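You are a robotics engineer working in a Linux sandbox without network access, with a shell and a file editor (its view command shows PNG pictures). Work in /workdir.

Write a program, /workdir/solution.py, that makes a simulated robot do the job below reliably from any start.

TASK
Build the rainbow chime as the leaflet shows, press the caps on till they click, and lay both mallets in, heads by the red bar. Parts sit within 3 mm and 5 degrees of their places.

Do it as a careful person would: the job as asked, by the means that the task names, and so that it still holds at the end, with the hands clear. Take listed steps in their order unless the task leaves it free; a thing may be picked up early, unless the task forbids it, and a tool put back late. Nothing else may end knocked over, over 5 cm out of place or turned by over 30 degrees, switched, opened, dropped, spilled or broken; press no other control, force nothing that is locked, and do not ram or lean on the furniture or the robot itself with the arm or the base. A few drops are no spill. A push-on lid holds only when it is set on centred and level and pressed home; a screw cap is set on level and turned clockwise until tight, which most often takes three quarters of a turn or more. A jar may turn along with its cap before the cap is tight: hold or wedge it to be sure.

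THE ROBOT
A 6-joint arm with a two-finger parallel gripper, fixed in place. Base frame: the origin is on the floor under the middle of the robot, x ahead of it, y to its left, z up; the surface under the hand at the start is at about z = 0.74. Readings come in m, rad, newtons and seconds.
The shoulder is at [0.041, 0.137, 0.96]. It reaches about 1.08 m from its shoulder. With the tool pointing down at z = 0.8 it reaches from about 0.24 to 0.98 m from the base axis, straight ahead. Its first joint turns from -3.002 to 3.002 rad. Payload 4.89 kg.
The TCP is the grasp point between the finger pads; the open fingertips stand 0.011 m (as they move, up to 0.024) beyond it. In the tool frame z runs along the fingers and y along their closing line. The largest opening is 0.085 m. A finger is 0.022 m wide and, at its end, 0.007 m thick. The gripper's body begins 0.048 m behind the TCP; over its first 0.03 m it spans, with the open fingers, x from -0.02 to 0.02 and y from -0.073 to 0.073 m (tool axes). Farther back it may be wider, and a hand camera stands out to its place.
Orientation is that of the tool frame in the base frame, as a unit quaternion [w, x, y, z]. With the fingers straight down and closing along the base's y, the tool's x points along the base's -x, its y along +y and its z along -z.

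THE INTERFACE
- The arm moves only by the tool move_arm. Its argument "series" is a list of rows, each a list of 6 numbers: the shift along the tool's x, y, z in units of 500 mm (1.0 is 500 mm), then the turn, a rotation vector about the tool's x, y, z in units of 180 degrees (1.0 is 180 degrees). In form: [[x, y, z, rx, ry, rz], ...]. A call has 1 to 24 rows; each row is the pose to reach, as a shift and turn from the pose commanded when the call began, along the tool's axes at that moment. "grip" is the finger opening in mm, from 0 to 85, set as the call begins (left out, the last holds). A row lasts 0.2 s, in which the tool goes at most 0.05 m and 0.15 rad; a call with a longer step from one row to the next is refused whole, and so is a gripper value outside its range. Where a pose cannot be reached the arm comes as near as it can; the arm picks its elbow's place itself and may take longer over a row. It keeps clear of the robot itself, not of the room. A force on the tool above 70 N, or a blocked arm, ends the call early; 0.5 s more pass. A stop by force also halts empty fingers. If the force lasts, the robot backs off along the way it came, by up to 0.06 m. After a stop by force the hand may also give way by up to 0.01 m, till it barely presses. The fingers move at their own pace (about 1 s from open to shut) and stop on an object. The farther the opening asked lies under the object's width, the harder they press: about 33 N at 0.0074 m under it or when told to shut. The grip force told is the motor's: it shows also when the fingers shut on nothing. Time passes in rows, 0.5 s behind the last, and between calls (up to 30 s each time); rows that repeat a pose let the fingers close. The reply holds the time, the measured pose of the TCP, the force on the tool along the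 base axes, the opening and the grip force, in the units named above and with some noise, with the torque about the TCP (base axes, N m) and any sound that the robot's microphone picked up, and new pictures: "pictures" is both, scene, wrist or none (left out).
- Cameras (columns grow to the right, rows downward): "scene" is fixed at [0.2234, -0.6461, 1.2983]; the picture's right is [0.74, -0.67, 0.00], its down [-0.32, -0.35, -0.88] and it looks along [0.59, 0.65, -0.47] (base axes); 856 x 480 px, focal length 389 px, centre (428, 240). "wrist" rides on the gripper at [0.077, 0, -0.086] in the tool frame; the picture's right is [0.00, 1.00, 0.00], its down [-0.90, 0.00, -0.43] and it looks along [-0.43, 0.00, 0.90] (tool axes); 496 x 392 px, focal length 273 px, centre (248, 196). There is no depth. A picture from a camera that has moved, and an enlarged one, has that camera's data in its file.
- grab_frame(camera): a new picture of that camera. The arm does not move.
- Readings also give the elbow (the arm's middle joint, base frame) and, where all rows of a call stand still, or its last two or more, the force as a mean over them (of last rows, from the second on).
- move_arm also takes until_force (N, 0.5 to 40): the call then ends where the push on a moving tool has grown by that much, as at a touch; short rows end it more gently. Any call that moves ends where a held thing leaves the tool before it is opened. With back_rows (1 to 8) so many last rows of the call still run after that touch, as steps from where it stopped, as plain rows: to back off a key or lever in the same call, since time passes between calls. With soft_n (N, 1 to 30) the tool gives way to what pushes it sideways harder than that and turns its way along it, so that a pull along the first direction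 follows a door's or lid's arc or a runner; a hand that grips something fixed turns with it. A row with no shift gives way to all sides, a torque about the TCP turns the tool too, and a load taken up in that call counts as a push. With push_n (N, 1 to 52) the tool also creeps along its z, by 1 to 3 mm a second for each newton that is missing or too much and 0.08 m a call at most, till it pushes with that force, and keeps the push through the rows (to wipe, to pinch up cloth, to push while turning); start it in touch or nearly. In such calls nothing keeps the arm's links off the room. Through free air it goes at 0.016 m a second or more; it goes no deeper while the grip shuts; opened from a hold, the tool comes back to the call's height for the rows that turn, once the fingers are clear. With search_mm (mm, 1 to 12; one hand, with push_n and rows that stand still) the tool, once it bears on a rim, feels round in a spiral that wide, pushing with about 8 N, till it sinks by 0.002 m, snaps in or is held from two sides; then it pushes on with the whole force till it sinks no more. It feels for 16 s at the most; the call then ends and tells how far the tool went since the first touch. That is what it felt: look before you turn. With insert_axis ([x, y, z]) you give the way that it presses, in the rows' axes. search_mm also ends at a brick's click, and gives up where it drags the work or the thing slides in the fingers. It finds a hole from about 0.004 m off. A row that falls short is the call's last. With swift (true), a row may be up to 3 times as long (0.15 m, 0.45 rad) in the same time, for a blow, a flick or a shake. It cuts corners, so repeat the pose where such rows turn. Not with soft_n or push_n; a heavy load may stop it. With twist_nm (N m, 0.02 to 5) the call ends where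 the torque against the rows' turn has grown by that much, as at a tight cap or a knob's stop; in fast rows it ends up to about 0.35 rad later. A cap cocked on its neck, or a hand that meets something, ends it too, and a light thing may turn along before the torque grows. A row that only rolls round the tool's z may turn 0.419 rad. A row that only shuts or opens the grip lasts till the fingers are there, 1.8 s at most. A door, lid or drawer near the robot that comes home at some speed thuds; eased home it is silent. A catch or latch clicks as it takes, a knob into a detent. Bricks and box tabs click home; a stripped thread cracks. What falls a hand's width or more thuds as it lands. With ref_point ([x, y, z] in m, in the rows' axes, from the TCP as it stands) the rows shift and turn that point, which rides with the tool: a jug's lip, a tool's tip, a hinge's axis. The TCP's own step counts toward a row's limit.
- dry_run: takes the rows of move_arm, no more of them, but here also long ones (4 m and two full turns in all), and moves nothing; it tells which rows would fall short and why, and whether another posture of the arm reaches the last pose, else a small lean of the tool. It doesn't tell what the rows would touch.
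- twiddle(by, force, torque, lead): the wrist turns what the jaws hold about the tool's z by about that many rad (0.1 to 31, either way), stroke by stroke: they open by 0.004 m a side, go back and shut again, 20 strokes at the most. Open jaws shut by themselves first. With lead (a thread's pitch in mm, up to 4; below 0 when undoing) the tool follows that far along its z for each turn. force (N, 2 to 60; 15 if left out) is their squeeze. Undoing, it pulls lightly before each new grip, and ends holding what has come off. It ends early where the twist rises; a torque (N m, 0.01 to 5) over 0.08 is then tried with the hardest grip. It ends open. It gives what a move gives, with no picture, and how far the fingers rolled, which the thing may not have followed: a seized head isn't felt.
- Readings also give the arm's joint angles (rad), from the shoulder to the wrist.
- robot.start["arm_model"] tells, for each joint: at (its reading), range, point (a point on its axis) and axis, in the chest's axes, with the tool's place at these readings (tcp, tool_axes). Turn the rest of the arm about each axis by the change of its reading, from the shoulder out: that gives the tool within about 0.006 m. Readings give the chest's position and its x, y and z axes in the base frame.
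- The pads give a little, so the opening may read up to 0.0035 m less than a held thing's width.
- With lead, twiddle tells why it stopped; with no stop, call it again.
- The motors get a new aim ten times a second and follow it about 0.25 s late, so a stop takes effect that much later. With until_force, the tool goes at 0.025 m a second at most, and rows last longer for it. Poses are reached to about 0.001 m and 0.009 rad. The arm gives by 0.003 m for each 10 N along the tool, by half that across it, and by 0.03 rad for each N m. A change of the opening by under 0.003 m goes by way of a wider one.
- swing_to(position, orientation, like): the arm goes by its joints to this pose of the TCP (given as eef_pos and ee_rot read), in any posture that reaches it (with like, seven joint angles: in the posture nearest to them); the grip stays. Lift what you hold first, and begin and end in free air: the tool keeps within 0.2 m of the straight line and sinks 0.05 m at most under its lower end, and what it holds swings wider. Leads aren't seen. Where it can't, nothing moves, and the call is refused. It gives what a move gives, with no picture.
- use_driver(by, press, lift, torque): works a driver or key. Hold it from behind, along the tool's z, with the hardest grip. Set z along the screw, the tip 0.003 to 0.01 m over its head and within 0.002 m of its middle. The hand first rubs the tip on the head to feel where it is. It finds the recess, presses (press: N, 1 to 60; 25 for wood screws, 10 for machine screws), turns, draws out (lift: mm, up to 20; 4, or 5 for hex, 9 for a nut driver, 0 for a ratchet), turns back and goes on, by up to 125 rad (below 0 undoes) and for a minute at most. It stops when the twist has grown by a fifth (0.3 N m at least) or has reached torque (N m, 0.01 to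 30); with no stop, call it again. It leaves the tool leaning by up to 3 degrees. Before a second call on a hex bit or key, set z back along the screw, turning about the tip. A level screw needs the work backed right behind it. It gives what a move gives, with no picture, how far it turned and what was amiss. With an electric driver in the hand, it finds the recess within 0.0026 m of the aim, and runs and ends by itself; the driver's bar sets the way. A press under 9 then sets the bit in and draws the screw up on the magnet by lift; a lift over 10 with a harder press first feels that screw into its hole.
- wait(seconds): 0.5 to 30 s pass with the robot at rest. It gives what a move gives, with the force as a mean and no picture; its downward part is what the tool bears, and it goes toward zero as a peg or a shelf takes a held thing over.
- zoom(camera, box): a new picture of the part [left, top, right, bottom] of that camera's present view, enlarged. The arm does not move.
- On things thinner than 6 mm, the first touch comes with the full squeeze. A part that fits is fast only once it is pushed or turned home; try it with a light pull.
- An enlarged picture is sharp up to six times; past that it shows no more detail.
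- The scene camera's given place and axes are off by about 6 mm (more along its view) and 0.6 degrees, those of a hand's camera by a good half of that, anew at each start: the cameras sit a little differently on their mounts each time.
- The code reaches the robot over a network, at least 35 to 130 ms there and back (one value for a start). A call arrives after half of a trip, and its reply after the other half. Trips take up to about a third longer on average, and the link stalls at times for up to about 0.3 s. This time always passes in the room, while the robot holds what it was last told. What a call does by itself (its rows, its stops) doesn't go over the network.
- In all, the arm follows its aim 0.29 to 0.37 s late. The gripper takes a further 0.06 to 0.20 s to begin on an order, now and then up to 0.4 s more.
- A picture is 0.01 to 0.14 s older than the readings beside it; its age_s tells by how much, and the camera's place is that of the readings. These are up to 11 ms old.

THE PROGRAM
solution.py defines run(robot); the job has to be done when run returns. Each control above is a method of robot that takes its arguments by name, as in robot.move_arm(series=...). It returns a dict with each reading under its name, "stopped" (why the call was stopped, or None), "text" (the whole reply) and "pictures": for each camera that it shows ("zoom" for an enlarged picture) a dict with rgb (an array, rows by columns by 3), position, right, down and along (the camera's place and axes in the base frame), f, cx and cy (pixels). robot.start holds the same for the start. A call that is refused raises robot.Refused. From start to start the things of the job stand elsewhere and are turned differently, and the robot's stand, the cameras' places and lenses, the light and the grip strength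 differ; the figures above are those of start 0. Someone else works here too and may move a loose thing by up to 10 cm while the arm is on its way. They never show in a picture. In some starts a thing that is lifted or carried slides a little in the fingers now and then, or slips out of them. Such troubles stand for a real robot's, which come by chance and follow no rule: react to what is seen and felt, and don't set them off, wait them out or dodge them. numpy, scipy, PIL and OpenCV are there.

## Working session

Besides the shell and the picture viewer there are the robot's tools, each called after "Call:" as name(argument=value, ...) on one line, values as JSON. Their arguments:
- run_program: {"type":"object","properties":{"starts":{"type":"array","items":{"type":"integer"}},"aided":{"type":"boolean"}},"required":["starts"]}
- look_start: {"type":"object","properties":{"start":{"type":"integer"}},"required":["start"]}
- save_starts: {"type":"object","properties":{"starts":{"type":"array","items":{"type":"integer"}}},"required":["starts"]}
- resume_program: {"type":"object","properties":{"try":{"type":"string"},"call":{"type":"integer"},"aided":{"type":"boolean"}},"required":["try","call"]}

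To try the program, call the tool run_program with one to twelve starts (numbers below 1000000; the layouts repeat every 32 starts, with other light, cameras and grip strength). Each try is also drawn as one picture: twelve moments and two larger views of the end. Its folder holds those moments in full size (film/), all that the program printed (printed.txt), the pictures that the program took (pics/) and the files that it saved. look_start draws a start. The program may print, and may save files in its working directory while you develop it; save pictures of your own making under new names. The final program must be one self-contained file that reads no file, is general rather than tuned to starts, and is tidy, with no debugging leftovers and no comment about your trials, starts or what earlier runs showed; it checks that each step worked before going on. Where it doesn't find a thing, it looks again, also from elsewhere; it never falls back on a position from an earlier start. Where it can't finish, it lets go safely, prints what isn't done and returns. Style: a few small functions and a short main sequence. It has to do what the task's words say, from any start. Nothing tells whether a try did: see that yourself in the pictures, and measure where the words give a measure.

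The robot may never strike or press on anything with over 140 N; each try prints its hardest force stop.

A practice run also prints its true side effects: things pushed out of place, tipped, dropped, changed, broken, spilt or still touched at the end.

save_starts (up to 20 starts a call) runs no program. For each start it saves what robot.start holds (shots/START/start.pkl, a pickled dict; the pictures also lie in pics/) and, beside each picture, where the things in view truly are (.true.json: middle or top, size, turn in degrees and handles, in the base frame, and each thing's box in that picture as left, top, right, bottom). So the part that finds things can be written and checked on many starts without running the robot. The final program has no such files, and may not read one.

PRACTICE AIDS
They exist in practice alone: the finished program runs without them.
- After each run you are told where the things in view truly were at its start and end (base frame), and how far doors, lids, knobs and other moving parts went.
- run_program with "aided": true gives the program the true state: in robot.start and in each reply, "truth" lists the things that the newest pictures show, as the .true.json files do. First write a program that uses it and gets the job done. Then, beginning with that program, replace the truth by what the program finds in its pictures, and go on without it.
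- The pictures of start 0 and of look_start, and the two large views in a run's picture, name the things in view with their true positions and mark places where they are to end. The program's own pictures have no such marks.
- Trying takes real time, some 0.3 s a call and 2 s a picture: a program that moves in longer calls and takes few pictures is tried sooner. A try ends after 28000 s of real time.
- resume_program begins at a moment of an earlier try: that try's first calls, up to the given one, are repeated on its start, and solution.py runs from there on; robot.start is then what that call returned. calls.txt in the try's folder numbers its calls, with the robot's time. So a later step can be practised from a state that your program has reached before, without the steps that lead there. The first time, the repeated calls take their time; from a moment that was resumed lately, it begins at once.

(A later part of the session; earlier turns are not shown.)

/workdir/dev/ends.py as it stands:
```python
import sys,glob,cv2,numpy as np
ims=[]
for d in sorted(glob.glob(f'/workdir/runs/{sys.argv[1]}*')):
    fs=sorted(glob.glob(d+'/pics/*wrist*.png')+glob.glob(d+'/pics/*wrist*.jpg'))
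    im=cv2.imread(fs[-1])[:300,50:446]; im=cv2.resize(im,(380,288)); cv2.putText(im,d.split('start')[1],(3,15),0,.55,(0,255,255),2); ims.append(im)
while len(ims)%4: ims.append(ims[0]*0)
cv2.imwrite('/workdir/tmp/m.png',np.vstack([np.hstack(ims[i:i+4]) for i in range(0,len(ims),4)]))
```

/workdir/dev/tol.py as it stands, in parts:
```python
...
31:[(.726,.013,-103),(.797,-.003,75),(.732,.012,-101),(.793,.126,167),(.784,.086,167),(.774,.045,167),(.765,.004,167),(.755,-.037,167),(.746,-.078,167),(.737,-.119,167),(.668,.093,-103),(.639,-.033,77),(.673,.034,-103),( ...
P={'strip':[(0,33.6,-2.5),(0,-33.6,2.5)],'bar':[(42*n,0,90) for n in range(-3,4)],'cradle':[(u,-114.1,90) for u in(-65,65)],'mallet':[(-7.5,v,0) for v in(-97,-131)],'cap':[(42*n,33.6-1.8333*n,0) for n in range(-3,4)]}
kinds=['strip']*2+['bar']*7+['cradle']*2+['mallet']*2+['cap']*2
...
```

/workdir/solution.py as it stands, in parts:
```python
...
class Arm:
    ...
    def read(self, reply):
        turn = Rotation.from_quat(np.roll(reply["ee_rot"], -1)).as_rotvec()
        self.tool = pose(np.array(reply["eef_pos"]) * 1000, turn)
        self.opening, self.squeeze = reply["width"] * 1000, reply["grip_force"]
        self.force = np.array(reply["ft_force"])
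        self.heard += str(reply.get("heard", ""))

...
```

View /workdir/tmp/m.png

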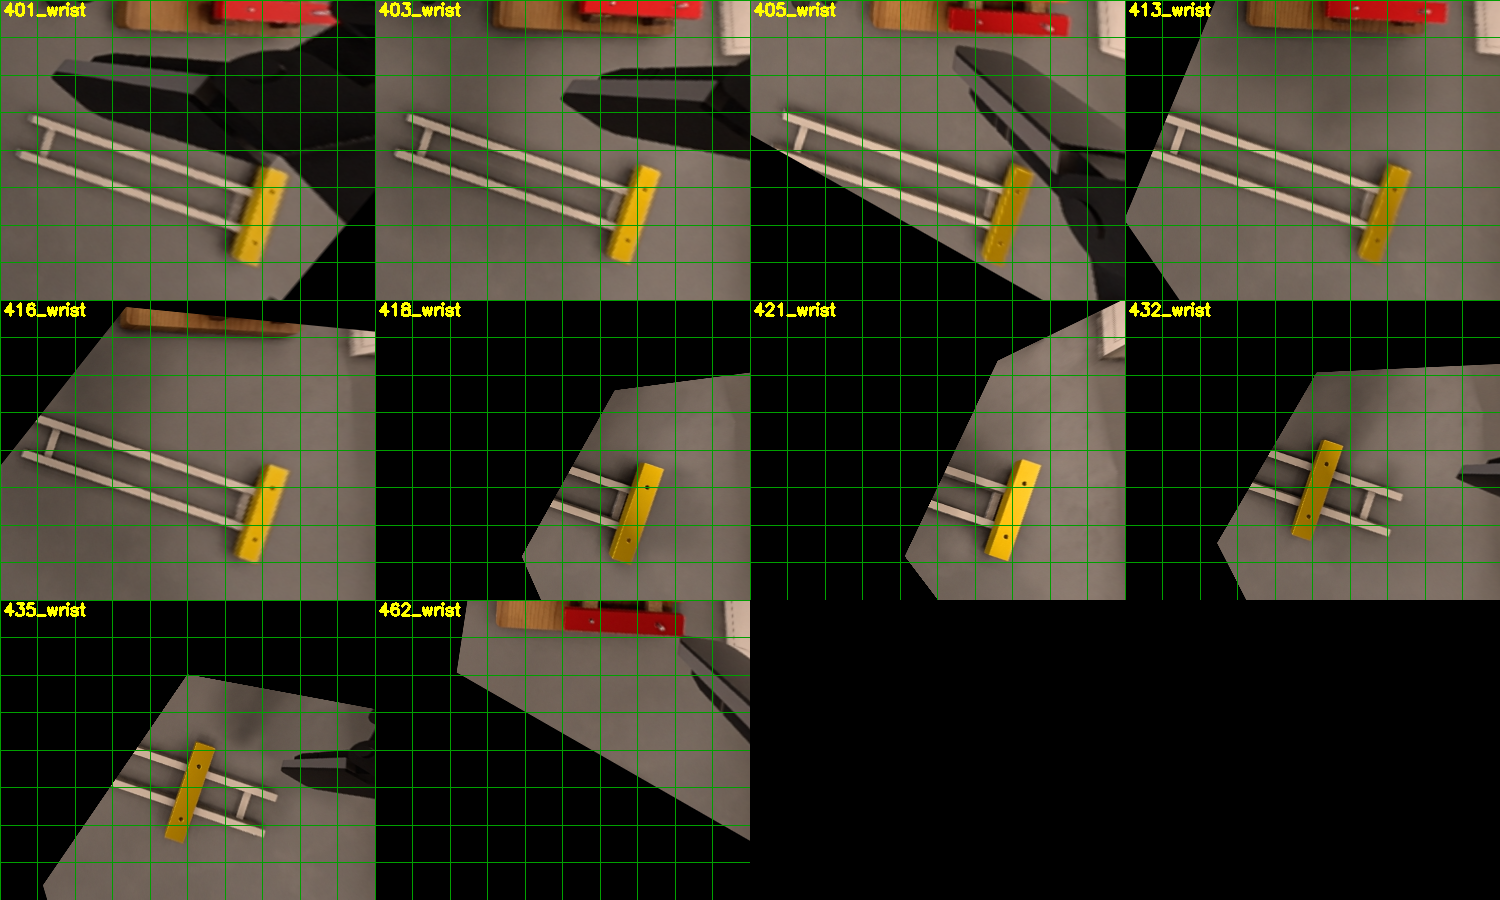

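Call:
run_program(starts=[56,80,82,84,61])

```text
start 56: the program ran to its end; ended at 1113 s after 783 calls; force stops 0; side effects: none; picture: runs/040_start56/film.png
truly, at the start (base frame, m): chime base middle [0.88, 0.129, 0.769], turned -87.0 degrees; cork strip middle [0.812, -0.067, 0.754], turned 0.0 degrees; cork strip middle [0.812, -0.114, 0.754], turned 0.0 degrees; red chime bar middle [0.844, 0.494, 0.754], turned -72.0 degrees; orange chime bar middle [0.701, 0.447, 0.754], turned -72.0 degrees; yellow chime bar middle [0.939, 0.525, 0.754], turned -72.0 degrees; green chime bar middle [0.749, 0.462, 0.754], turned -72.0 degrees; teal chime bar middle [0.654, 0.431, 0.754], turned -72.0 degrees; blue chime bar middle [0.891, 0.509, 0.754], turned -72.0 degrees; purple chime bar middle [0.796, 0.478, 0.754], turned -72.0 degrees; mallet cradle middle [0.82, -0.33, 0.754], turned 97.0 degrees; mallet cradle middle [1.05, -0.184, 0.754], turned 94.0 degrees; chime mallet middle [0.648, 0.146, 0.764], turned -99.0 degrees; chime mallet middle [0.684, 0.141, 0.764], turned -99.0 degrees; pin cap middle [0.823, -0.165, 0.747], turned -52.0 degrees; pin cap middle [0.814, -0.201, 0.747], turned -26.0 degrees
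truly, at the end (base frame, m): chime base middle [0.881, 0.128, 0.769], turned -88.0 degrees; cork strip middle [0.954, 0.131, 0.776], turned -90.0 degrees; cork strip middle [0.887, 0.128, 0.776], turned -85.0 degrees; red chime bar middle [0.915, 0.255, 0.784], turned -177.0 degrees; orange chime bar middle [0.917, 0.214, 0.784], turned -178.0 degrees; yellow chime bar middle [0.918, 0.171, 0.784], turned -178.0 degrees; green chime bar middle [0.921, 0.129, 0.784], turned -178.0 degrees; teal chime bar middle [0.922, 0.087, 0.784], turned -178.0 degrees; blue chime bar middle [0.924, 0.045, 0.784], turned -177.0 degrees; purple chime bar middle [0.926, 0.003, 0.784], turned -178.0 degrees; mallet cradle middle [0.804, 0.19, 0.764], turned 92.0 degrees; mallet cradle middle [0.81, 0.06, 0.764], turned 92.0 degrees; chime mallet middle [0.823, 0.133, 0.774], turned -87.0 degrees; chime mallet middle [0.79, 0.132, 0.774], turned -88.0 degrees; pin cap middle [0.954, 0.173, 0.797], turned -8.0 degrees; pin cap middle [0.954, 0.005, 0.797], turned 154.0 degrees

start 80: the program ran to its end; ended at 996 s after 722 calls; force stops 0; side effects: none; picture: runs/040_start80/film.png
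truly, at the start (base frame, m): chime base middle [0.888, 0.121, 0.769], turned -91.0 degrees; cork strip middle [0.758, -0.103, 0.754], turned 11.0 degrees; cork strip middle [0.768, -0.149, 0.754], turned 11.0 degrees; red chime bar middle [0.871, 0.408, 0.754], turned -78.0 degrees; orange chime bar middle [0.724, 0.376, 0.754], turned -78.0 degrees; yellow chime bar middle [0.969, 0.429, 0.754], turned -78.0 degrees; green chime bar middle [0.773, 0.386, 0.754], turned -78.0 degrees; teal chime bar middle [0.676, 0.365, 0.754], turned -78.0 degrees; blue chime bar middle [0.92, 0.418, 0.754], turned -78.0 degrees; purple chime bar middle [0.822, 0.397, 0.754], turned -78.0 degrees; mallet cradle middle [0.68, -0.337, 0.754], turned -107.0 degrees; mallet cradle middle [0.932, -0.274, 0.754], turned 91.0 degrees; chime mallet middle [0.664, 0.151, 0.764], turned -78.0 degrees; chime mallet middle [0.699, 0.159, 0.764], turned -78.0 degrees; pin cap middle [0.989, -0.099, 0.747], turned -120.0 degrees; pin cap middle [0.863, -0.36, 0.747], turned -20.0 degrees
truly, at the end (base frame, m): chime base middle [0.888, 0.121, 0.769], turned -91.0 degrees; cork strip middle [0.961, 0.12, 0.776], turned 87.0 degrees; cork strip middle [0.894, 0.12, 0.776], turned -88.0 degrees; red chime bar middle [0.929, 0.247, 0.784], turned -1.0 degrees; orange chime bar middle [0.929, 0.204, 0.784], turned 179.0 degrees; yellow chime bar middle [0.927, 0.162, 0.784], turned 179.0 degrees; green chime bar middle [0.927, 0.12, 0.784], turned 180.0 degrees; teal chime bar middle [0.927, 0.079, 0.784], turned 179.0 degrees; blue chime bar middle [0.926, 0.036, 0.784], turned 179.0 degrees; purple chime bar middle [0.926, -0.006, 0.784], turned 179.0 degrees; mallet cradle middle [0.814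, 0.187, 0.764], turned -91.0 degrees; mallet cradle middle [0.812, 0.057, 0.764], turned 89.0 degrees; chime mallet middle [0.831, 0.128, 0.774], turned -91.0 degrees; chime mallet middle [0.796, 0.129, 0.774], turned -91.0 degrees; pin cap middle [0.954, -0.006, 0.797], turned -122.0 degrees; pin cap middle [0.959, 0.078, 0.797], turned 11.0 degrees

start 82: the program ran to its end; ended at 1008 s after 735 calls; force stops 0; side effects: none; picture: runs/040_start82/film.png
truly, at the start (base frame, m): chime base middle [0.842, 0.103, 0.769], turned -88.0 degrees; cork strip middle [0.778, -0.104, 0.754], turned 6.0 degrees; cork strip middle [0.783, -0.151, 0.754], turned 6.0 degrees; red chime bar middle [0.883, 0.397, 0.754], turned -95.0 degrees; orange chime bar middle [0.734, 0.41, 0.754], turned -95.0 degrees; yellow chime bar middle [0.983, 0.389, 0.754], turned -95.0 degrees; green chime bar middle [0.784, 0.406, 0.754], turned -95.0 degrees; teal chime bar middle [0.684, 0.415, 0.754], turned -95.0 degrees; blue chime bar middle [0.933, 0.393, 0.754], turned -95.0 degrees; purple chime bar middle [0.833, 0.402, 0.754], turned -95.0 degrees; mallet cradle middle [0.632, -0.345, 0.754], turned -93.0 degrees; mallet cradle middle [0.949, -0.25, 0.754], turned 112.0 degrees; chime mallet middle [0.621, 0.06, 0.764], turned -77.0 degrees; chime mallet middle [0.657, 0.068, 0.764], turned -77.0 degrees; pin cap middle [0.763, -0.224, 0.747], turned -170.0 degrees; pin cap middle [0.874, -0.299, 0.747], turned 28.0 degrees
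truly, at the end (base frame, m): chime base middle [0.842, 0.103, 0.769], turned -88.0 degrees; cork strip middle [0.915, 0.106, 0.776], turned -90.0 degrees; cork strip middle [0.848, 0.104, 0.776], turned -86.0 degrees; red chime bar middle [0.877, 0.231, 0.784], turned -178.0 degrees; orange chime bar middle [0.879, 0.189, 0.784], turned -178.0 degrees; yellow chime bar middle [0.88, 0.146, 0.784], turned -178.0 degrees; green chime bar middle [0.882, 0.105, 0.784], turned -178.0 degrees; teal chime bar middle [0.884, 0.063, 0.784], turned -178.0 degrees; blue chime bar middle [0.885, 0.021, 0.784], turned -178.0 degrees; purple chime bar middle [0.886, -0.021, 0.784], turned -178.0 degrees; mallet cradle middle [0.766, 0.166, 0.764], turned -88.0 degrees; mallet cradle middle [0.771, 0.036, 0.764], turned 92.0 degrees; chime mallet middle [0.784, 0.109, 0.774], turned -88.0 degrees; chime mallet middle [0.751, 0.108, 0.774], turned -88.0 degrees; pin cap middle [0.916, 0.148, 0.797], turned -134.0 degrees; pin cap middle [0.915, 0.022, 0.797], turned 34.0 degrees

start 84: the program ran to its end; ended at 1025 s after 737 calls; force stops 0; side effects: none; picture: runs/040_start84/film.png
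truly, at the start (base frame, m): chime base middle [0.828, 0.107, 0.769], turned -93.0 degrees; cork strip middle [0.723, -0.102, 0.754], turned 3.0 degrees; cork strip middle [0.726, -0.149, 0.754], turned 3.0 degrees; red chime bar middle [0.883, 0.416, 0.754], turned -105.0 degrees; orange chime bar middle [0.739, 0.456, 0.754], turned -105.0 degrees; yellow chime bar middle [0.98, 0.39, 0.754], turned -105.0 degrees; green chime bar middle [0.787, 0.443, 0.754], turned -105.0 degrees; teal chime bar middle [0.691, 0.47, 0.754], turned -105.0 degrees; blue chime bar middle [0.932, 0.403, 0.754], turned -105.0 degrees; purple chime bar middle [0.835, 0.43, 0.754], turned -105.0 degrees; mallet cradle middle [0.861, -0.374, 0.754], turned 112.0 degrees; mallet cradle middle [0.715, -0.197, 0.754], turned 89.0 degrees; chime mallet middle [0.595, 0.161, 0.764], turned -95.0 degrees; chime mallet middle [0.631, 0.158, 0.764], turned -95.0 degrees; pin cap middle [1.001, -0.164, 0.747], turned 162.0 degrees; pin cap middle [0.872, -0.199, 0.747], turned -120.0 degrees
truly, at the end (base frame, m): chime base middle [0.828, 0.107, 0.769], turned -93.0 degrees; cork strip middle [0.902, 0.104, 0.776], turned 85.0 degrees; cork strip middle [0.835, 0.107, 0.776], turned -90.0 degrees; red chime bar middle [0.873, 0.231, 0.784], turned 178.0 degrees; orange chime bar middle [0.872, 0.19, 0.784], turned 177.0 degrees; yellow chime bar middle [0.87, 0.148, 0.784], turned 177.0 degrees; green chime bar middle [0.868, 0.104, 0.784], turned 177.0 degrees; teal chime bar middle [0.867, 0.064, 0.784], turned 177.0 degrees; blue chime bar middle [0.864, 0.021, 0.784], turned 177.0 degrees; purple chime bar middle [0.862, -0.021, 0.784], turned 178.0 degrees; mallet cradle middle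 [0.752, 0.046, 0.764], turned 87.0 degrees; mallet cradle middle [0.757, 0.175, 0.764], turned 87.0 degrees; chime mallet middle [0.772, 0.116, 0.774], turned -93.0 degrees; chime mallet middle [0.737, 0.117, 0.774], turned -93.0 degrees; pin cap middle [0.891, -0.022, 0.797], turned 146.0 degrees; pin cap middle [0.905, 0.145, 0.797], turned -106.0 degrees

start 61: the program ran to its end; ended at 991 s after 719 calls; force stops 0; side effects: none; picture: runs/040_start61/film.png
truly, at the start (base frame, m): chime base middle [0.829, 0.091, 0.769], turned -99.0 degrees; cork strip middle [0.762, -0.117, 0.754], turned 0.0 degrees; cork strip middle [0.762, -0.164, 0.754], turned 0.0 degrees; red chime bar middle [0.821, 0.417, 0.754], turned -74.0 degrees; orange chime bar middle [0.677, 0.376, 0.754], turned -74.0 degrees; yellow chime bar middle [0.918, 0.445, 0.754], turned -74.0 degrees; green chime bar middle [0.725, 0.39, 0.754], turned -74.0 degrees; teal chime bar middle [0.629, 0.362, 0.754], turned -74.0 degrees; blue chime bar middle [0.869, 0.431, 0.754], turned -74.0 degrees; purple chime bar middle [0.773, 0.403, 0.754], turned -74.0 degrees; mallet cradle middle [0.73, -0.292, 0.754], turned -17.0 degrees; mallet cradle middle [0.637, -0.28, 0.754], turned 135.0 degrees; chime mallet middle [0.583, 0.111, 0.764], turned -93.0 degrees; chime mallet middle [0.619, 0.109, 0.764], turned -93.0 degrees; pin cap middle [0.938, -0.112, 0.747], turned 39.0 degrees; pin cap middle [0.925, -0.316, 0.747], turned -23.0 degrees
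truly, at the end (base frame, m): chime base middle [0.829, 0.091, 0.769], turned -99.0 degrees; cork strip middle [0.903, 0.08, 0.776], turned 79.0 degrees; cork strip middle [0.836, 0.091, 0.776], turned 84.0 degrees; red chime bar middle [0.888, 0.209, 0.784], turned 171.0 degrees; orange chime bar middle [0.881, 0.169, 0.784], turned 171.0 degrees; yellow chime bar middle [0.875, 0.127, 0.784], turned 171.0 degrees; green chime bar middle [0.868, 0.084, 0.784], turned 171.0 degrees; teal chime bar middle [0.862, 0.044, 0.784], turned 171.0 degrees; blue chime bar middle [0.856, 0.002, 0.784], turned 171.0 degrees; purple chime bar middle [0.85, -0.041, 0.784], turned 171.0 degrees; mallet cradle middle [0.746, 0.038, 0.764], turned 81.0 degrees; mallet cradle middle [0.766, 0.167, 0.764], turned 81.0 degrees; chime mallet middle [0.774, 0.107, 0.774], turned -99.0 degrees; chime mallet middle [0.741, 0.114, 0.774], turned -99.0 degrees; pin cap middle [0.894, 0.038, 0.797], turned 37.0 degrees; pin cap middle [0.877, -0.044, 0.797], turned -3.0 degrees
```

Call:
run_program(starts=[51,54,81,62,139])

```text
start 51: the program ran to its end; ended at 957 s after 711 calls; force stops 0; side effects: none; picture: runs/041_start51/film.png
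truly, at the start (base frame, m): chime base middle [0.846, 0.086, 0.769], turned -91.0 degrees; cork strip middle [0.758, -0.127, 0.754], turned -1.0 degrees; cork strip middle [0.758, -0.174, 0.754], turned -1.0 degrees; red chime bar middle [0.824, 0.346, 0.754], turned -102.0 degrees; orange chime bar middle [0.678, 0.378, 0.754], turned -102.0 degrees; yellow chime bar middle [0.922, 0.325, 0.754], turned -102.0 degrees; green chime bar middle [0.727, 0.368, 0.754], turned -102.0 degrees; teal chime bar middle [0.629, 0.389, 0.754], turned -102.0 degrees; blue chime bar middle [0.873, 0.335, 0.754], turned -102.0 degrees; purple chime bar middle [0.775, 0.357, 0.754], turned -102.0 degrees; mallet cradle middle [0.681, -0.288, 0.754], turned 20.0 degrees; mallet cradle middle [0.675, -0.379, 0.754], turned 40.0 degrees; chime mallet middle [0.604, 0.097, 0.764], turned -79.0 degrees; chime mallet middle [0.64, 0.104, 0.764], turned -79.0 degrees; pin cap middle [0.982, -0.138, 0.747], turned -124.0 degrees; pin cap middle [0.967, -0.218, 0.747], turned -70.0 degrees
truly, at the end (base frame, m): chime base middle [0.846, 0.086, 0.769], turned -91.0 degrees; cork strip middle [0.92, 0.085, 0.776], turned -93.0 degrees; cork strip middle [0.853, 0.085, 0.776], turned -88.0 degrees; red chime bar middle [0.888, 0.212, 0.784], turned 179.0 degrees; orange chime bar middle [0.887, 0.169, 0.784], turned 179.0 degrees; yellow chime bar middle [0.886, 0.127, 0.784], turned 179.0 degrees; green chime bar middle [0.886, 0.086, 0.784], turned 179.0 degrees; teal chime bar middle [0.885, 0.044, 0.784], turned 179.0 degrees; blue chime bar middle [0.885, 0.001, 0.784], turned 179.0 degrees; purple chime bar middle [0.884, -0.04, 0.784], turned 179.0 degrees; mallet cradle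 middle [0.773, 0.152, 0.764], turned 89.0 degrees; mallet cradle middle [0.771, 0.022, 0.764], turned 89.0 degrees; chime mallet middle [0.789, 0.093, 0.774], turned -90.0 degrees; chime mallet middle [0.756, 0.094, 0.774], turned -91.0 degrees; pin cap middle [0.915, 0.001, 0.797], turned -85.0 degrees; pin cap middle [0.912, -0.041, 0.797], turned -134.0 degrees

start 54: the program ran to its end; ended at 998 s after 713 calls; force stops 0; side effects: none; picture: runs/041_start54/film.png
truly, at the start (base frame, m): chime base middle [0.62, -0.383, 0.769], turned 39.0 degrees; cork strip middle [0.416, -0.488, 0.754], turned -41.0 degrees; cork strip middle [0.385, -0.523, 0.754], turned -41.0 degrees; red chime bar middle [0.838, -0.234, 0.754], turned -135.0 degrees; orange chime bar middle [0.732, -0.128, 0.754], turned -135.0 degrees; yellow chime bar middle [0.908, -0.305, 0.754], turned -135.0 degrees; green chime bar middle [0.768, -0.163, 0.754], turned -135.0 degrees; teal chime bar middle [0.697, -0.092, 0.754], turned -135.0 degrees; blue chime bar middle [0.873, -0.27, 0.754], turned -135.0 degrees; purple chime bar middle [0.803, -0.199, 0.754], turned -135.0 degrees; mallet cradle middle [0.299, -0.652, 0.754], turned -21.0 degrees; mallet cradle middle [0.242, -0.537, 0.754], turned 49.0 degrees; chime mallet middle [0.497, -0.194, 0.764], turned -131.0 degrees; chime mallet middle [0.524, -0.218, 0.764], turned -131.0 degrees; pin cap middle [0.466, -0.703, 0.747], turned -159.0 degrees; pin cap middle [0.41, -0.751, 0.747], turned 76.0 degrees
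truly, at the end (base frame, m): chime base middle [0.62, -0.382, 0.769], turned 39.0 degrees; cork strip middle [0.574, -0.325, 0.776], turned 36.0 degrees; cork strip middle [0.617, -0.377, 0.776], turned 41.0 degrees; red chime bar middle [0.496, -0.43, 0.784], turned 129.0 degrees; orange chime bar middle [0.53, -0.403, 0.784], turned 129.0 degrees; yellow chime bar middle [0.562, -0.377, 0.784], turned 129.0 degrees; green chime bar middle [0.595, -0.351, 0.784], turned 129.0 degrees; teal chime bar middle [0.628, -0.325, 0.784], turned 129.0 degrees; blue chime bar middle [0.66, -0.299, 0.784], turned 129.0 degrees; purple chime bar middle [0.694, -0.272, 0.784], turned 129.0 degrees; mallet cradle middle [0.717, -0.399, 0.764], turned 39.0 degrees; mallet cradle middle [0.615, -0.481, 0.764], turned 39.0 degrees; chime mallet middle [0.651, -0.432, 0.774], turned 39.0 degrees; chime mallet middle [0.672, -0.458, 0.774], turned 39.0 degrees; pin cap middle [0.54, -0.35, 0.797], turned -139.0 degrees; pin cap middle [0.506, -0.375, 0.797], turned 104.0 degrees

start 81: the program ran to its end; ended at 982 s after 728 calls; force stops 0; side effects: none; picture: runs/041_start81/film.png
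truly, at the start (base frame, m): chime base middle [0.626, -0.375, 0.769], turned -140.0 degrees; cork strip middle [0.382, -0.507, 0.754], turned -40.0 degrees; cork strip middle [0.352, -0.543, 0.754], turned -40.0 degrees; red chime bar middle [0.87, -0.177, 0.754], turned -114.0 degrees; orange chime bar middle [0.733, -0.117, 0.754], turned -114.0 degrees; yellow chime bar middle [0.962, -0.217, 0.754], turned -114.0 degrees; green chime bar middle [0.779, -0.137, 0.754], turned -114.0 degrees; teal chime bar middle [0.687, -0.097, 0.754], turned -114.0 degrees; blue chime bar middle [0.916, -0.197, 0.754], turned -114.0 degrees; purple chime bar middle [0.825, -0.157, 0.754], turned -114.0 degrees; mallet cradle middle [0.276, -0.731, 0.754], turned 111.0 degrees; mallet cradle middle [0.414, -0.746, 0.754], turned 172.0 degrees; chime mallet middle [0.415, -0.274, 0.764], turned -142.0 degrees; chime mallet middle [0.438, -0.303, 0.764], turned -142.0 degrees; pin cap middle [0.533, -0.609, 0.747], turned -46.0 degrees; pin cap middle [0.56, -0.749, 0.747], turned -96.0 degrees
truly, at the end (base frame, m): chime base middle [0.626, -0.375, 0.769], turned -140.0 degrees; cork strip middle [0.674, -0.431, 0.776], turned 37.0 degrees; cork strip middle [0.63, -0.38, 0.776], turned 42.0 degrees; red chime bar middle [0.749, -0.325, 0.784], turned 130.0 degrees; orange chime bar middle [0.716, -0.353, 0.784], turned 129.0 degrees; yellow chime bar middle [0.684, -0.379, 0.784], turned -50.0 degrees; green chime bar middle [0.651, -0.406, 0.784], turned 129.0 degrees; teal chime bar middle [0.619, -0.432, 0.784], turned 129.0 degrees; blue chime bar middle [0.586, -0.459, 0.784], turned 130.0 degrees; purple chime bar middle [0.554, -0.486, 0.784], turned 130.0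 degrees; mallet cradle middle [0.629, -0.276, 0.764], turned -140.0 degrees; mallet cradle middle [0.529, -0.36, 0.764], turned -140.0 degrees; chime mallet middle [0.595, -0.327, 0.774], turned -141.0 degrees; chime mallet middle [0.574, -0.301, 0.774], turned -140.0 degrees; pin cap middle [0.673, -0.432, 0.797], turned -34.0 degrees; pin cap middle [0.573, -0.508, 0.797], turned -73.0 degrees

start 62: the program ran to its end; ended at 952 s after 686 calls; force stops 0; side effects: none; picture: runs/041_start62/film.png
truly, at the start (base frame, m): chime base middle [0.823, 0.169, 0.769], turned 81.0 degrees; cork strip middle [0.732, -0.062, 0.754], turned -9.0 degrees; cork strip middle [0.724, -0.108, 0.754], turned -9.0 degrees; red chime bar middle [0.788, 0.433, 0.754], turned -87.0 degrees; orange chime bar middle [0.638, 0.426, 0.754], turned -87.0 degrees; yellow chime bar middle [0.887, 0.438, 0.754], turned -87.0 degrees; green chime bar middle [0.688, 0.428, 0.754], turned -87.0 degrees; teal chime bar middle [0.588, 0.424, 0.754], turned -87.0 degrees; blue chime bar middle [0.838, 0.436, 0.754], turned -87.0 degrees; purple chime bar middle [0.738, 0.431, 0.754], turned -87.0 degrees; mallet cradle middle [0.703, -0.28, 0.754], turned -7.0 degrees; mallet cradle middle [1.044, -0.278, 0.754], turned -128.0 degrees; chime mallet middle [0.587, 0.19, 0.764], turned -85.0 degrees; chime mallet middle [0.624, 0.193, 0.764], turned -85.0 degrees; pin cap middle [0.904, -0.234, 0.747], turned 44.0 degrees; pin cap middle [1.091, -0.213, 0.747], turned 147.0 degrees
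truly, at the end (base frame, m): chime base middle [0.823, 0.169, 0.769], turned 81.0 degrees; cork strip middle [0.817, 0.17, 0.776], turned 83.0 degrees; cork strip middle [0.75, 0.18, 0.776], turned 79.0 degrees; red chime bar middle [0.763, 0.051, 0.784], turned 171.0 degrees; orange chime bar middle [0.771, 0.093, 0.784], turned 171.0 degrees; yellow chime bar middle [0.778, 0.133, 0.784], turned 171.0 degrees; green chime bar middle [0.784, 0.175, 0.784], turned 171.0 degrees; teal chime bar middle [0.79, 0.217, 0.784], turned 171.0 degrees; blue chime bar middle [0.797, 0.257, 0.784], turned 171.0 degrees; purple chime bar middle [0.803, 0.3, 0.784], turned 171.0 degrees; mallet cradle middle [0.886, 0.093, 0.764], turned 81.0 degrees; mallet cradle middle [0.906, 0.221, 0.764], turned -99.0 degrees; chime mallet middle [0.879, 0.153, 0.774], turned 81.0 degrees; chime mallet middle [0.912, 0.148, 0.774], turned 81.0 degrees; pin cap middle [0.742, 0.139, 0.797], turned 81.0 degrees; pin cap middle [0.726, 0.057, 0.797], turned 156.0 degrees

start 139: the program ran to its end; ended at 968 s after 735 calls; force stops 0; side effects: none; picture: runs/041_start139/film.png
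truly, at the start (base frame, m): chime base middle [0.839, 0.114, 0.769], turned 89.0 degrees; cork strip middle [0.812, -0.117, 0.754], turned 0.0 degrees; cork strip middle [0.812, -0.164, 0.754], turned 0.0 degrees; red chime bar middle [0.853, 0.418, 0.754], turned -99.0 degrees; orange chime bar middle [0.704, 0.44, 0.754], turned -99.0 degrees; yellow chime bar middle [0.952, 0.403, 0.754], turned -99.0 degrees; green chime bar middle [0.754, 0.433, 0.754], turned -99.0 degrees; teal chime bar middle [0.655, 0.448, 0.754], turned -99.0 degrees; blue chime bar middle [0.902, 0.41, 0.754], turned -99.0 degrees; purple chime bar middle [0.803, 0.425, 0.754], turned -99.0 degrees; mallet cradle middle [0.667, -0.052, 0.754], turned 88.0 degrees; mallet cradle middle [0.719, -0.296, 0.754], turned 134.0 degrees; chime mallet middle [0.642, 0.127, 0.764], turned -90.0 degrees; chime mallet middle [0.679, 0.127, 0.764], turned -90.0 degrees; pin cap middle [0.881, -0.25, 0.747], turned 173.0 degrees; pin cap middle [0.973, -0.321, 0.747], turned -111.0 degrees
truly, at the end (base frame, m): chime base middle [0.838, 0.114, 0.769], turned 89.0 degrees; cork strip middle [0.764, 0.116, 0.776], turned 86.0 degrees; cork strip middle [0.831, 0.114, 0.776], turned -89.0 degrees; red chime bar middle [0.795, -0.01, 0.784], turned 179.0 degrees; orange chime bar middle [0.795, 0.032, 0.784], turned 178.0 degrees; yellow chime bar middle [0.797, 0.074, 0.784], turned 178.0 degrees; green chime bar middle [0.797, 0.116, 0.784], turned 179.0 degrees; teal chime bar middle [0.799, 0.158, 0.784], turned 179.0 degrees; blue chime bar middle [0.8, 0.2, 0.784], turned 179.0 degrees; purple chime bar middle [0.801, 0.242, 0.784], turned 179.0 degrees; mallet cradle middle [0.91,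 0.047, 0.764], turned 89.0 degrees; mallet cradle middle [0.914, 0.178, 0.764], turned 89.0 degrees; chime mallet middle [0.896, 0.105, 0.774], turned 89.0 degrees; chime mallet middle [0.929, 0.105, 0.774], turned 89.0 degrees; pin cap middle [0.761, 0.074, 0.797], turned -165.0 degrees; pin cap middle [0.756, -0.01, 0.797], turned -98.0 degrees
```

```bash
cd /workdir; md5sum solution.py runs/04[01]_*/solution.py | cut -c1-32 | uniq -c; cat runs/04[01]_*/printed.txt | wc -c; cd dev; python - <<'E'
import re
s=open('tol.py').read()
a=s.index('D={'); b=s.index("P={")
s=s[:a]+'''D={
56:[(.881,.128,-88),(.954,.131,-90),(.887,.128,-85),(.915,.255,-177),(.917,.214,-178),(.918,.171,-178),(.921,.129,-178),(.922,.087,-178),(.924,.045,-177),(.926,.003,-178),(.804,.19,92),(.81,.06,92),(.823,.133,-87),(.79,.132,-88),(.954,.173,0),(.954,.005,0)],
80:[(.888,.121,-91),(.961,.12,87),(.894,.12,-88),(.929,.247,-1),(.929,.204,179),(.927,.162,179),(.927,.12,180),(.927,.079,179),(.926,.036,179),(.926,-.006,179),(.814,.187,-91),(.812,.057,89),(.831,.128,-91),(.796,.129,-91),(.954,-.006,0),(.959,.078,0)],
82:[(.842,.103,-88),(.915,.106,-90),(.848,.104,-86),(.877,.231,-178),(.879,.189,-178),(.88,.146,-178),(.882,.105,-178),(.884,.063,-178),(.885,.021,-178),(.886,-.021,-178),(.766,.166,-88),(.771,.036,92),(.784,.109,-88),(.751,.108,-88),(.916,.148,0),(.915,.022,0)],
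84:[(.828,.107,-93),(.902,.104,85),(.835,.107,-90),(.873,.231,178),(.872,.19,177),(.87,.148,177),(.868,.104,177),(.867,.064,177),(.864,.021,177),(.862,-.021,178),(.752,.046,87),(.757,.175,87),(.772,.116,-93),(.737,.117,-93),(.891,-.022,0),(.905,.145,0)],
61:[(.829,.091,-99),(.903,.08,79),(.836,.091,84),(.888,.209,171),(.881,.169,171),(.875,.127,171),(.868,.084,171),(.862,.044,171),(.856,.002,171),(.85,-.041,171),(.746,.038,81),(.766,.167,81),(.774,.107,-99),(.741,.114,-99),(.894,.038,0),(.877,-.044,0)],
51:[(.846,.086,-91),(.92,.085,-93),(.853,.085,-88),(.888,.212,179),(.887,.169,179),(.886,.127,179),(.886,.086,179),(.885,.044,179),(.885,.001,179),(.884,-.04,179),(.773,.152,89),(.771,.022,89),(.789,.093,-90),(.756,.094,-91),(.915,.001,0),(.912,-.041,0)],
54:[(.62,-.382,39),(.574,-.325,36),(.617,-.377,41),(.496,-.43,129),(.53,-.403,129),(.562,-.377,129),(.595,-.351,129),(.628,-.325,129),(.66,-.299,129),(.694,-.272,129),(.717,-.399,39),(.615,-.481,39),(.651,-.432,39),(.672,-.458,39),(.54,-.35,0),(.506,-.375,0)],
81:[(.626,-.375,-140),(.674,-.431,37),(.63,-.38,42),(.749,-.325,130),(.716,-.353,129),(.684,-.379,-50),(.651,-.406,129),(.619,-.432,129),(.586,-.459,130),(.554,-.486,130),(.629,-.276,-140),(.529,-.36,-140),(.595,-.327,-141),(.574,-.301,-140),(.673,-.432,0),(.573,-.508,0)],
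62:[(.823,.169,81),(.817,.17,83),(.75,.18,79),(.763,.051,171),(.771,.093,171),(.778,.133,171),(.784,.175,171),(.79,.217,171),(.797,.257,171),(.803,.3,171),(.886,.093,81),(.906,.221,-99),(.879,.153,81),(.912,.148,81),(.742,.139,0),(.726,.057,0)],
139:[(.838,.114,89),(.764,.116,86),(.831,.114,-89),(.795,-.01,179),(.795,.032,178),(.797,.074,178),(.797,.116,179),(.799,.158,179),(.8,.2,179),(.801,.242,179),(.91,.047,89),(.914,.178,89),(.896,.105,89),(.929,.105,89),(.761,.074,0),(.756,-.01,0)]}
'''+s[b:].replace("(u,-114.1,90)","(u,-114.1,0)")
exec(s)
E
python ends.py '04[01]'; cp ../tmp/m.png ../tmp/ends.png; python - <<'E'
import cv2,glob,numpy as np
ims=[]
for d in sorted(glob.glob('/workdir/runs/04[01]_*')):
    fs=sorted(glob.glob(d+'/film/*.png')); a,b=cv2.imread(fs[0]),cv2.imread(fs[-1])
    o=np.dstack([cv2.cvtColor(a,6)]*2+[cv2.cvtColor(b,6)])[20:380]; cv2.putText(o,d.split('start')[1],(3,25),0,.9,(0,255,255),2); ims.append(cv2.resize(o,(520,292),interpolation=cv2.INTER_AREA))
while len(ims)%3: ims.append(ims[0]*0)
cv2.imwrite('/workdir/tmp/m.png',np.vstack([np.hstack(ims[i:i+3]) for i in range(0,len(ims),3)]))
E
```

```text
     11 8b8fb8c5e51f7138b23f58ed2faff454
0
56 strip 0.6mm/0.5° bar 1.3mm/1.0° cradle 0.3mm/0.0° mallet 0.7mm/1.0° cap 0.6mm/0.0° [ -7.5 -97.7] [  -7.9 -130.7]
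80 strip 1.0mm/0.5° bar 1.6mm/1.0° cradle 1.1mm/0.0° mallet 1.3mm/0.0° cap 0.5mm/0.0° [ -6.3 -97.1] [  -6.8 -132.1]
82 strip 0.9mm/0.5° bar 0.7mm/0.0° cradle 0.9mm/0.0° mallet 1.0mm/0.0° cap 0.4mm/0.0° [ -8.1 -97.7] [  -8.3 -130.8]
84 strip 0.7mm/0.5° bar 1.2mm/1.0° cradle 1.1mm/0.0° mallet 1.6mm/0.0° cap 0.7mm/0.0° [ -6.5 -96.3] [  -6.  -131.4]
61 strip 1.2mm/0.5° bar 1.5mm/0.0° cradle 0.8mm/0.0° mallet 2.1mm/0.0° cap 0.8mm/0.0° [ -7.6 -96.8] [  -9.5 -130.5]
51 strip 1.1mm/0.5° bar 0.7mm/0.0° cradle 0.2mm/0.0° mallet 1.3mm/1.0° cap 0.3mm/0.0° [ -6.2 -97.1] [  -6.7 -130.1]
54 strip 1.0mm/0.5° bar 1.0mm/0.0° cradle 0.7mm/0.0° mallet 1.5mm/0.0° cap 1.0mm/0.0° [ -7.  -98.4] [  -6.7 -131.8]
81 strip 1.5mm/0.5° bar 0.9mm/1.0° cradle 1.0mm/0.0° mallet 1.1mm/1.0° cap 1.2mm/0.0° [ -6.5 -96.8] [  -6.8 -130.2]
62 strip 0.6mm/0.5° bar 1.3mm/0.0° cradle 0.7mm/0.0° mallet 0.9mm/0.0° cap 0.9mm/0.0° [ -7.  -97.8] [  -6.8 -131.2]
139 strip 0.6mm/0.5° bar 1.4mm/1.0° cradle 0.9mm/0.0° mallet 1.2mm/0.0° cap 0.5mm/0.0° [ -7.5 -98.2] [  -6.7 -131.2]
```

View /workdir/tmp/ends.png

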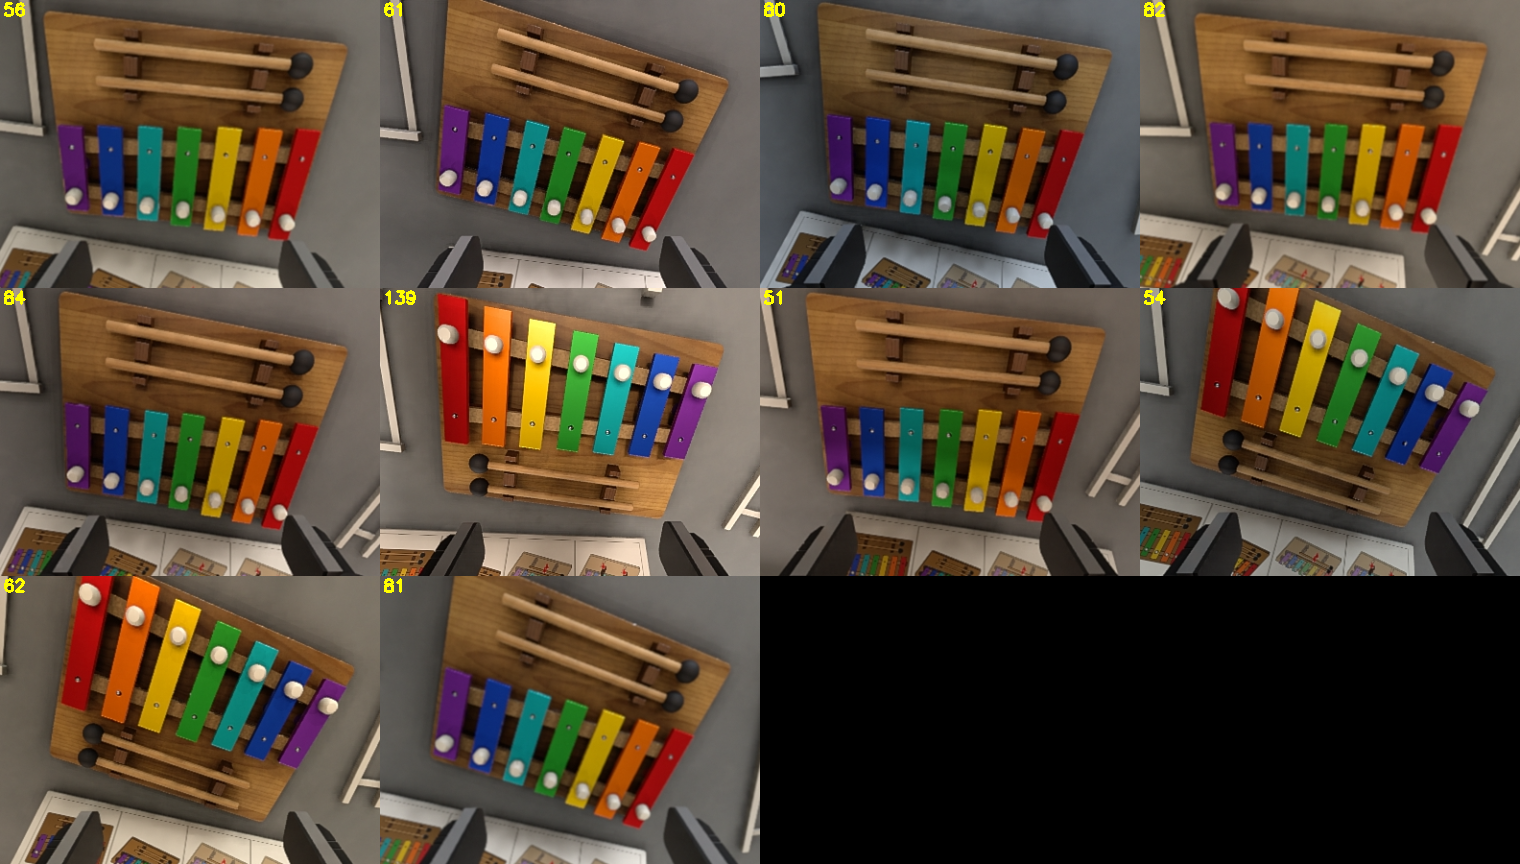

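View /workdir/tmp/m.png

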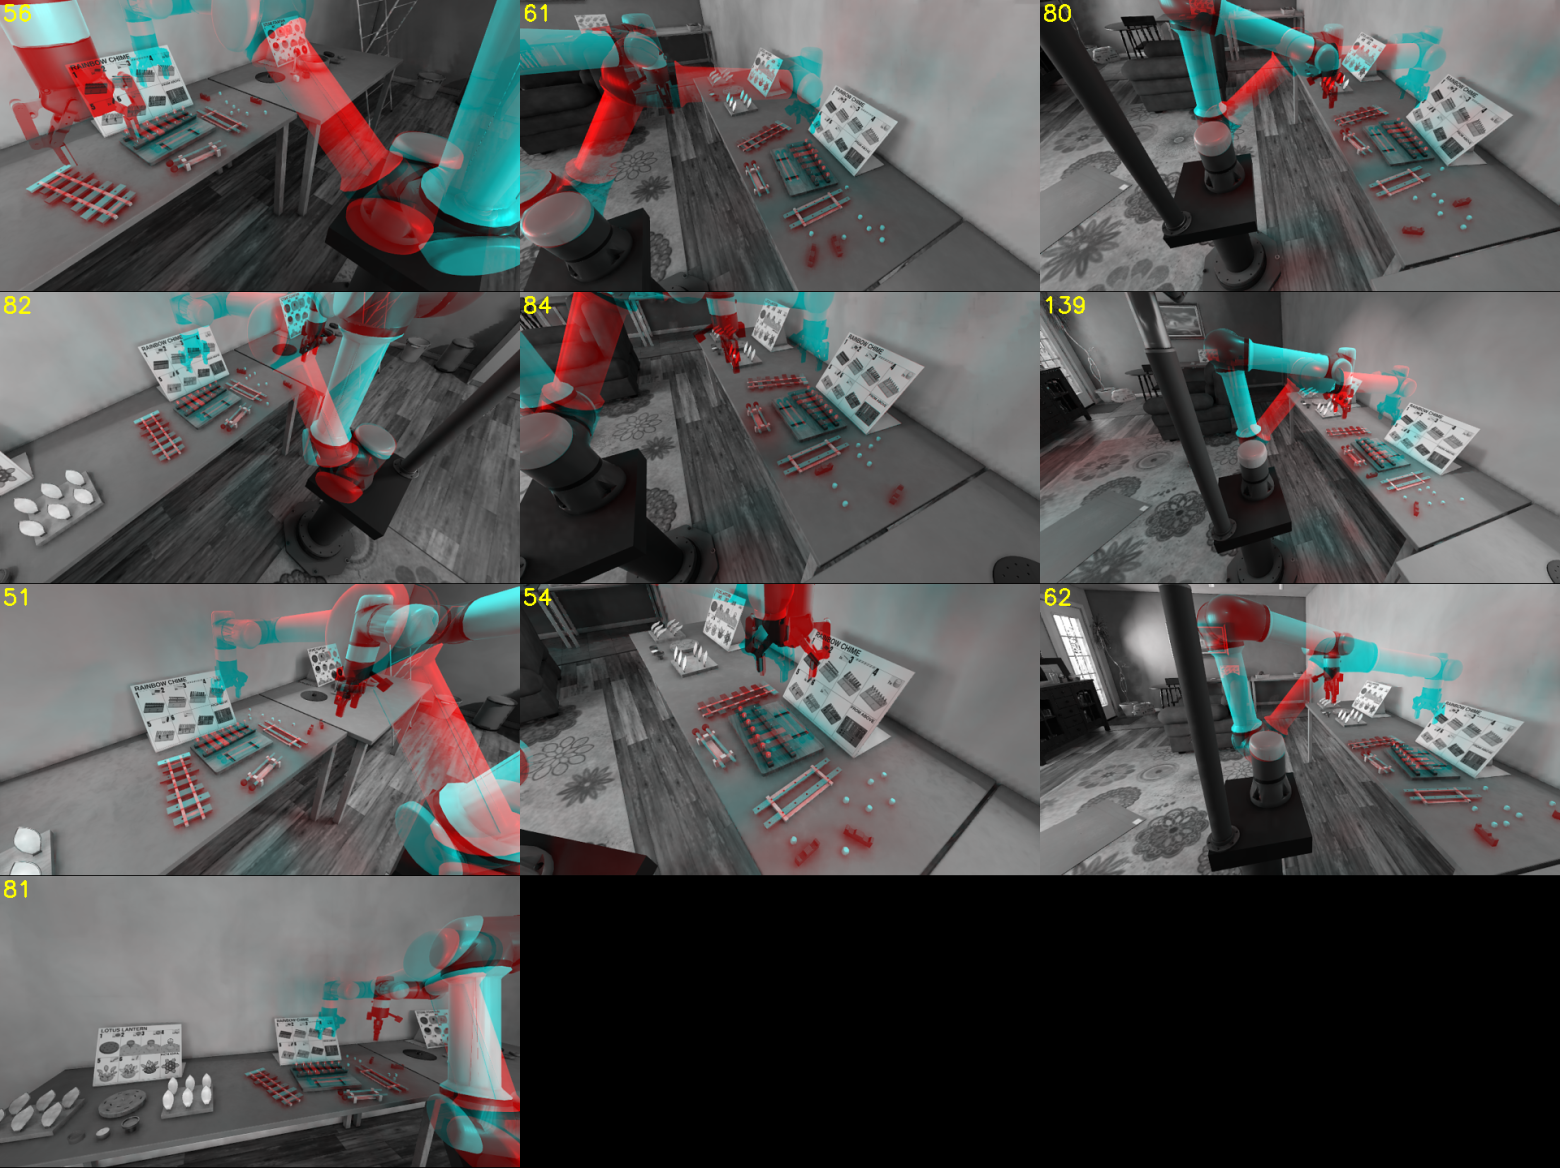

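```bash
cd /workdir/dev; python - <<'E'
import glob,cv2,numpy as np
def sheet(d):
    ims=[]
    for f in sorted(glob.glob(d+'/pics/*zoom*.png')):
        im=cv2.resize(cv2.imread(f),(78,62),interpolation=cv2.INTER_AREA); cv2.putText(im,f.split('/')[-1][:3],(1,9),0,.33,(0,255,255),1); ims.append(im)
    t=ims[0]*0; cv2.putText(t,d.split('start')[1],(5,40),0,.9,(255,255,255),2); ims=[t]+ims
    while len(ims)%20: ims.append(t*0)
    return np.vstack([np.hstack(ims[i:i+20]) for i in range(0,len(ims),20)])
ds=sorted(glob.glob('/workdir/runs/04[01]_*'))
for k,part in enumerate((ds[:3],ds[3:6],ds[6:8],ds[8:])): cv2.imwrite(f'/workdir/tmp/s{k}.png',np.vstack([sheet(d) for d in part]))
E
```

```text
(no output)
```

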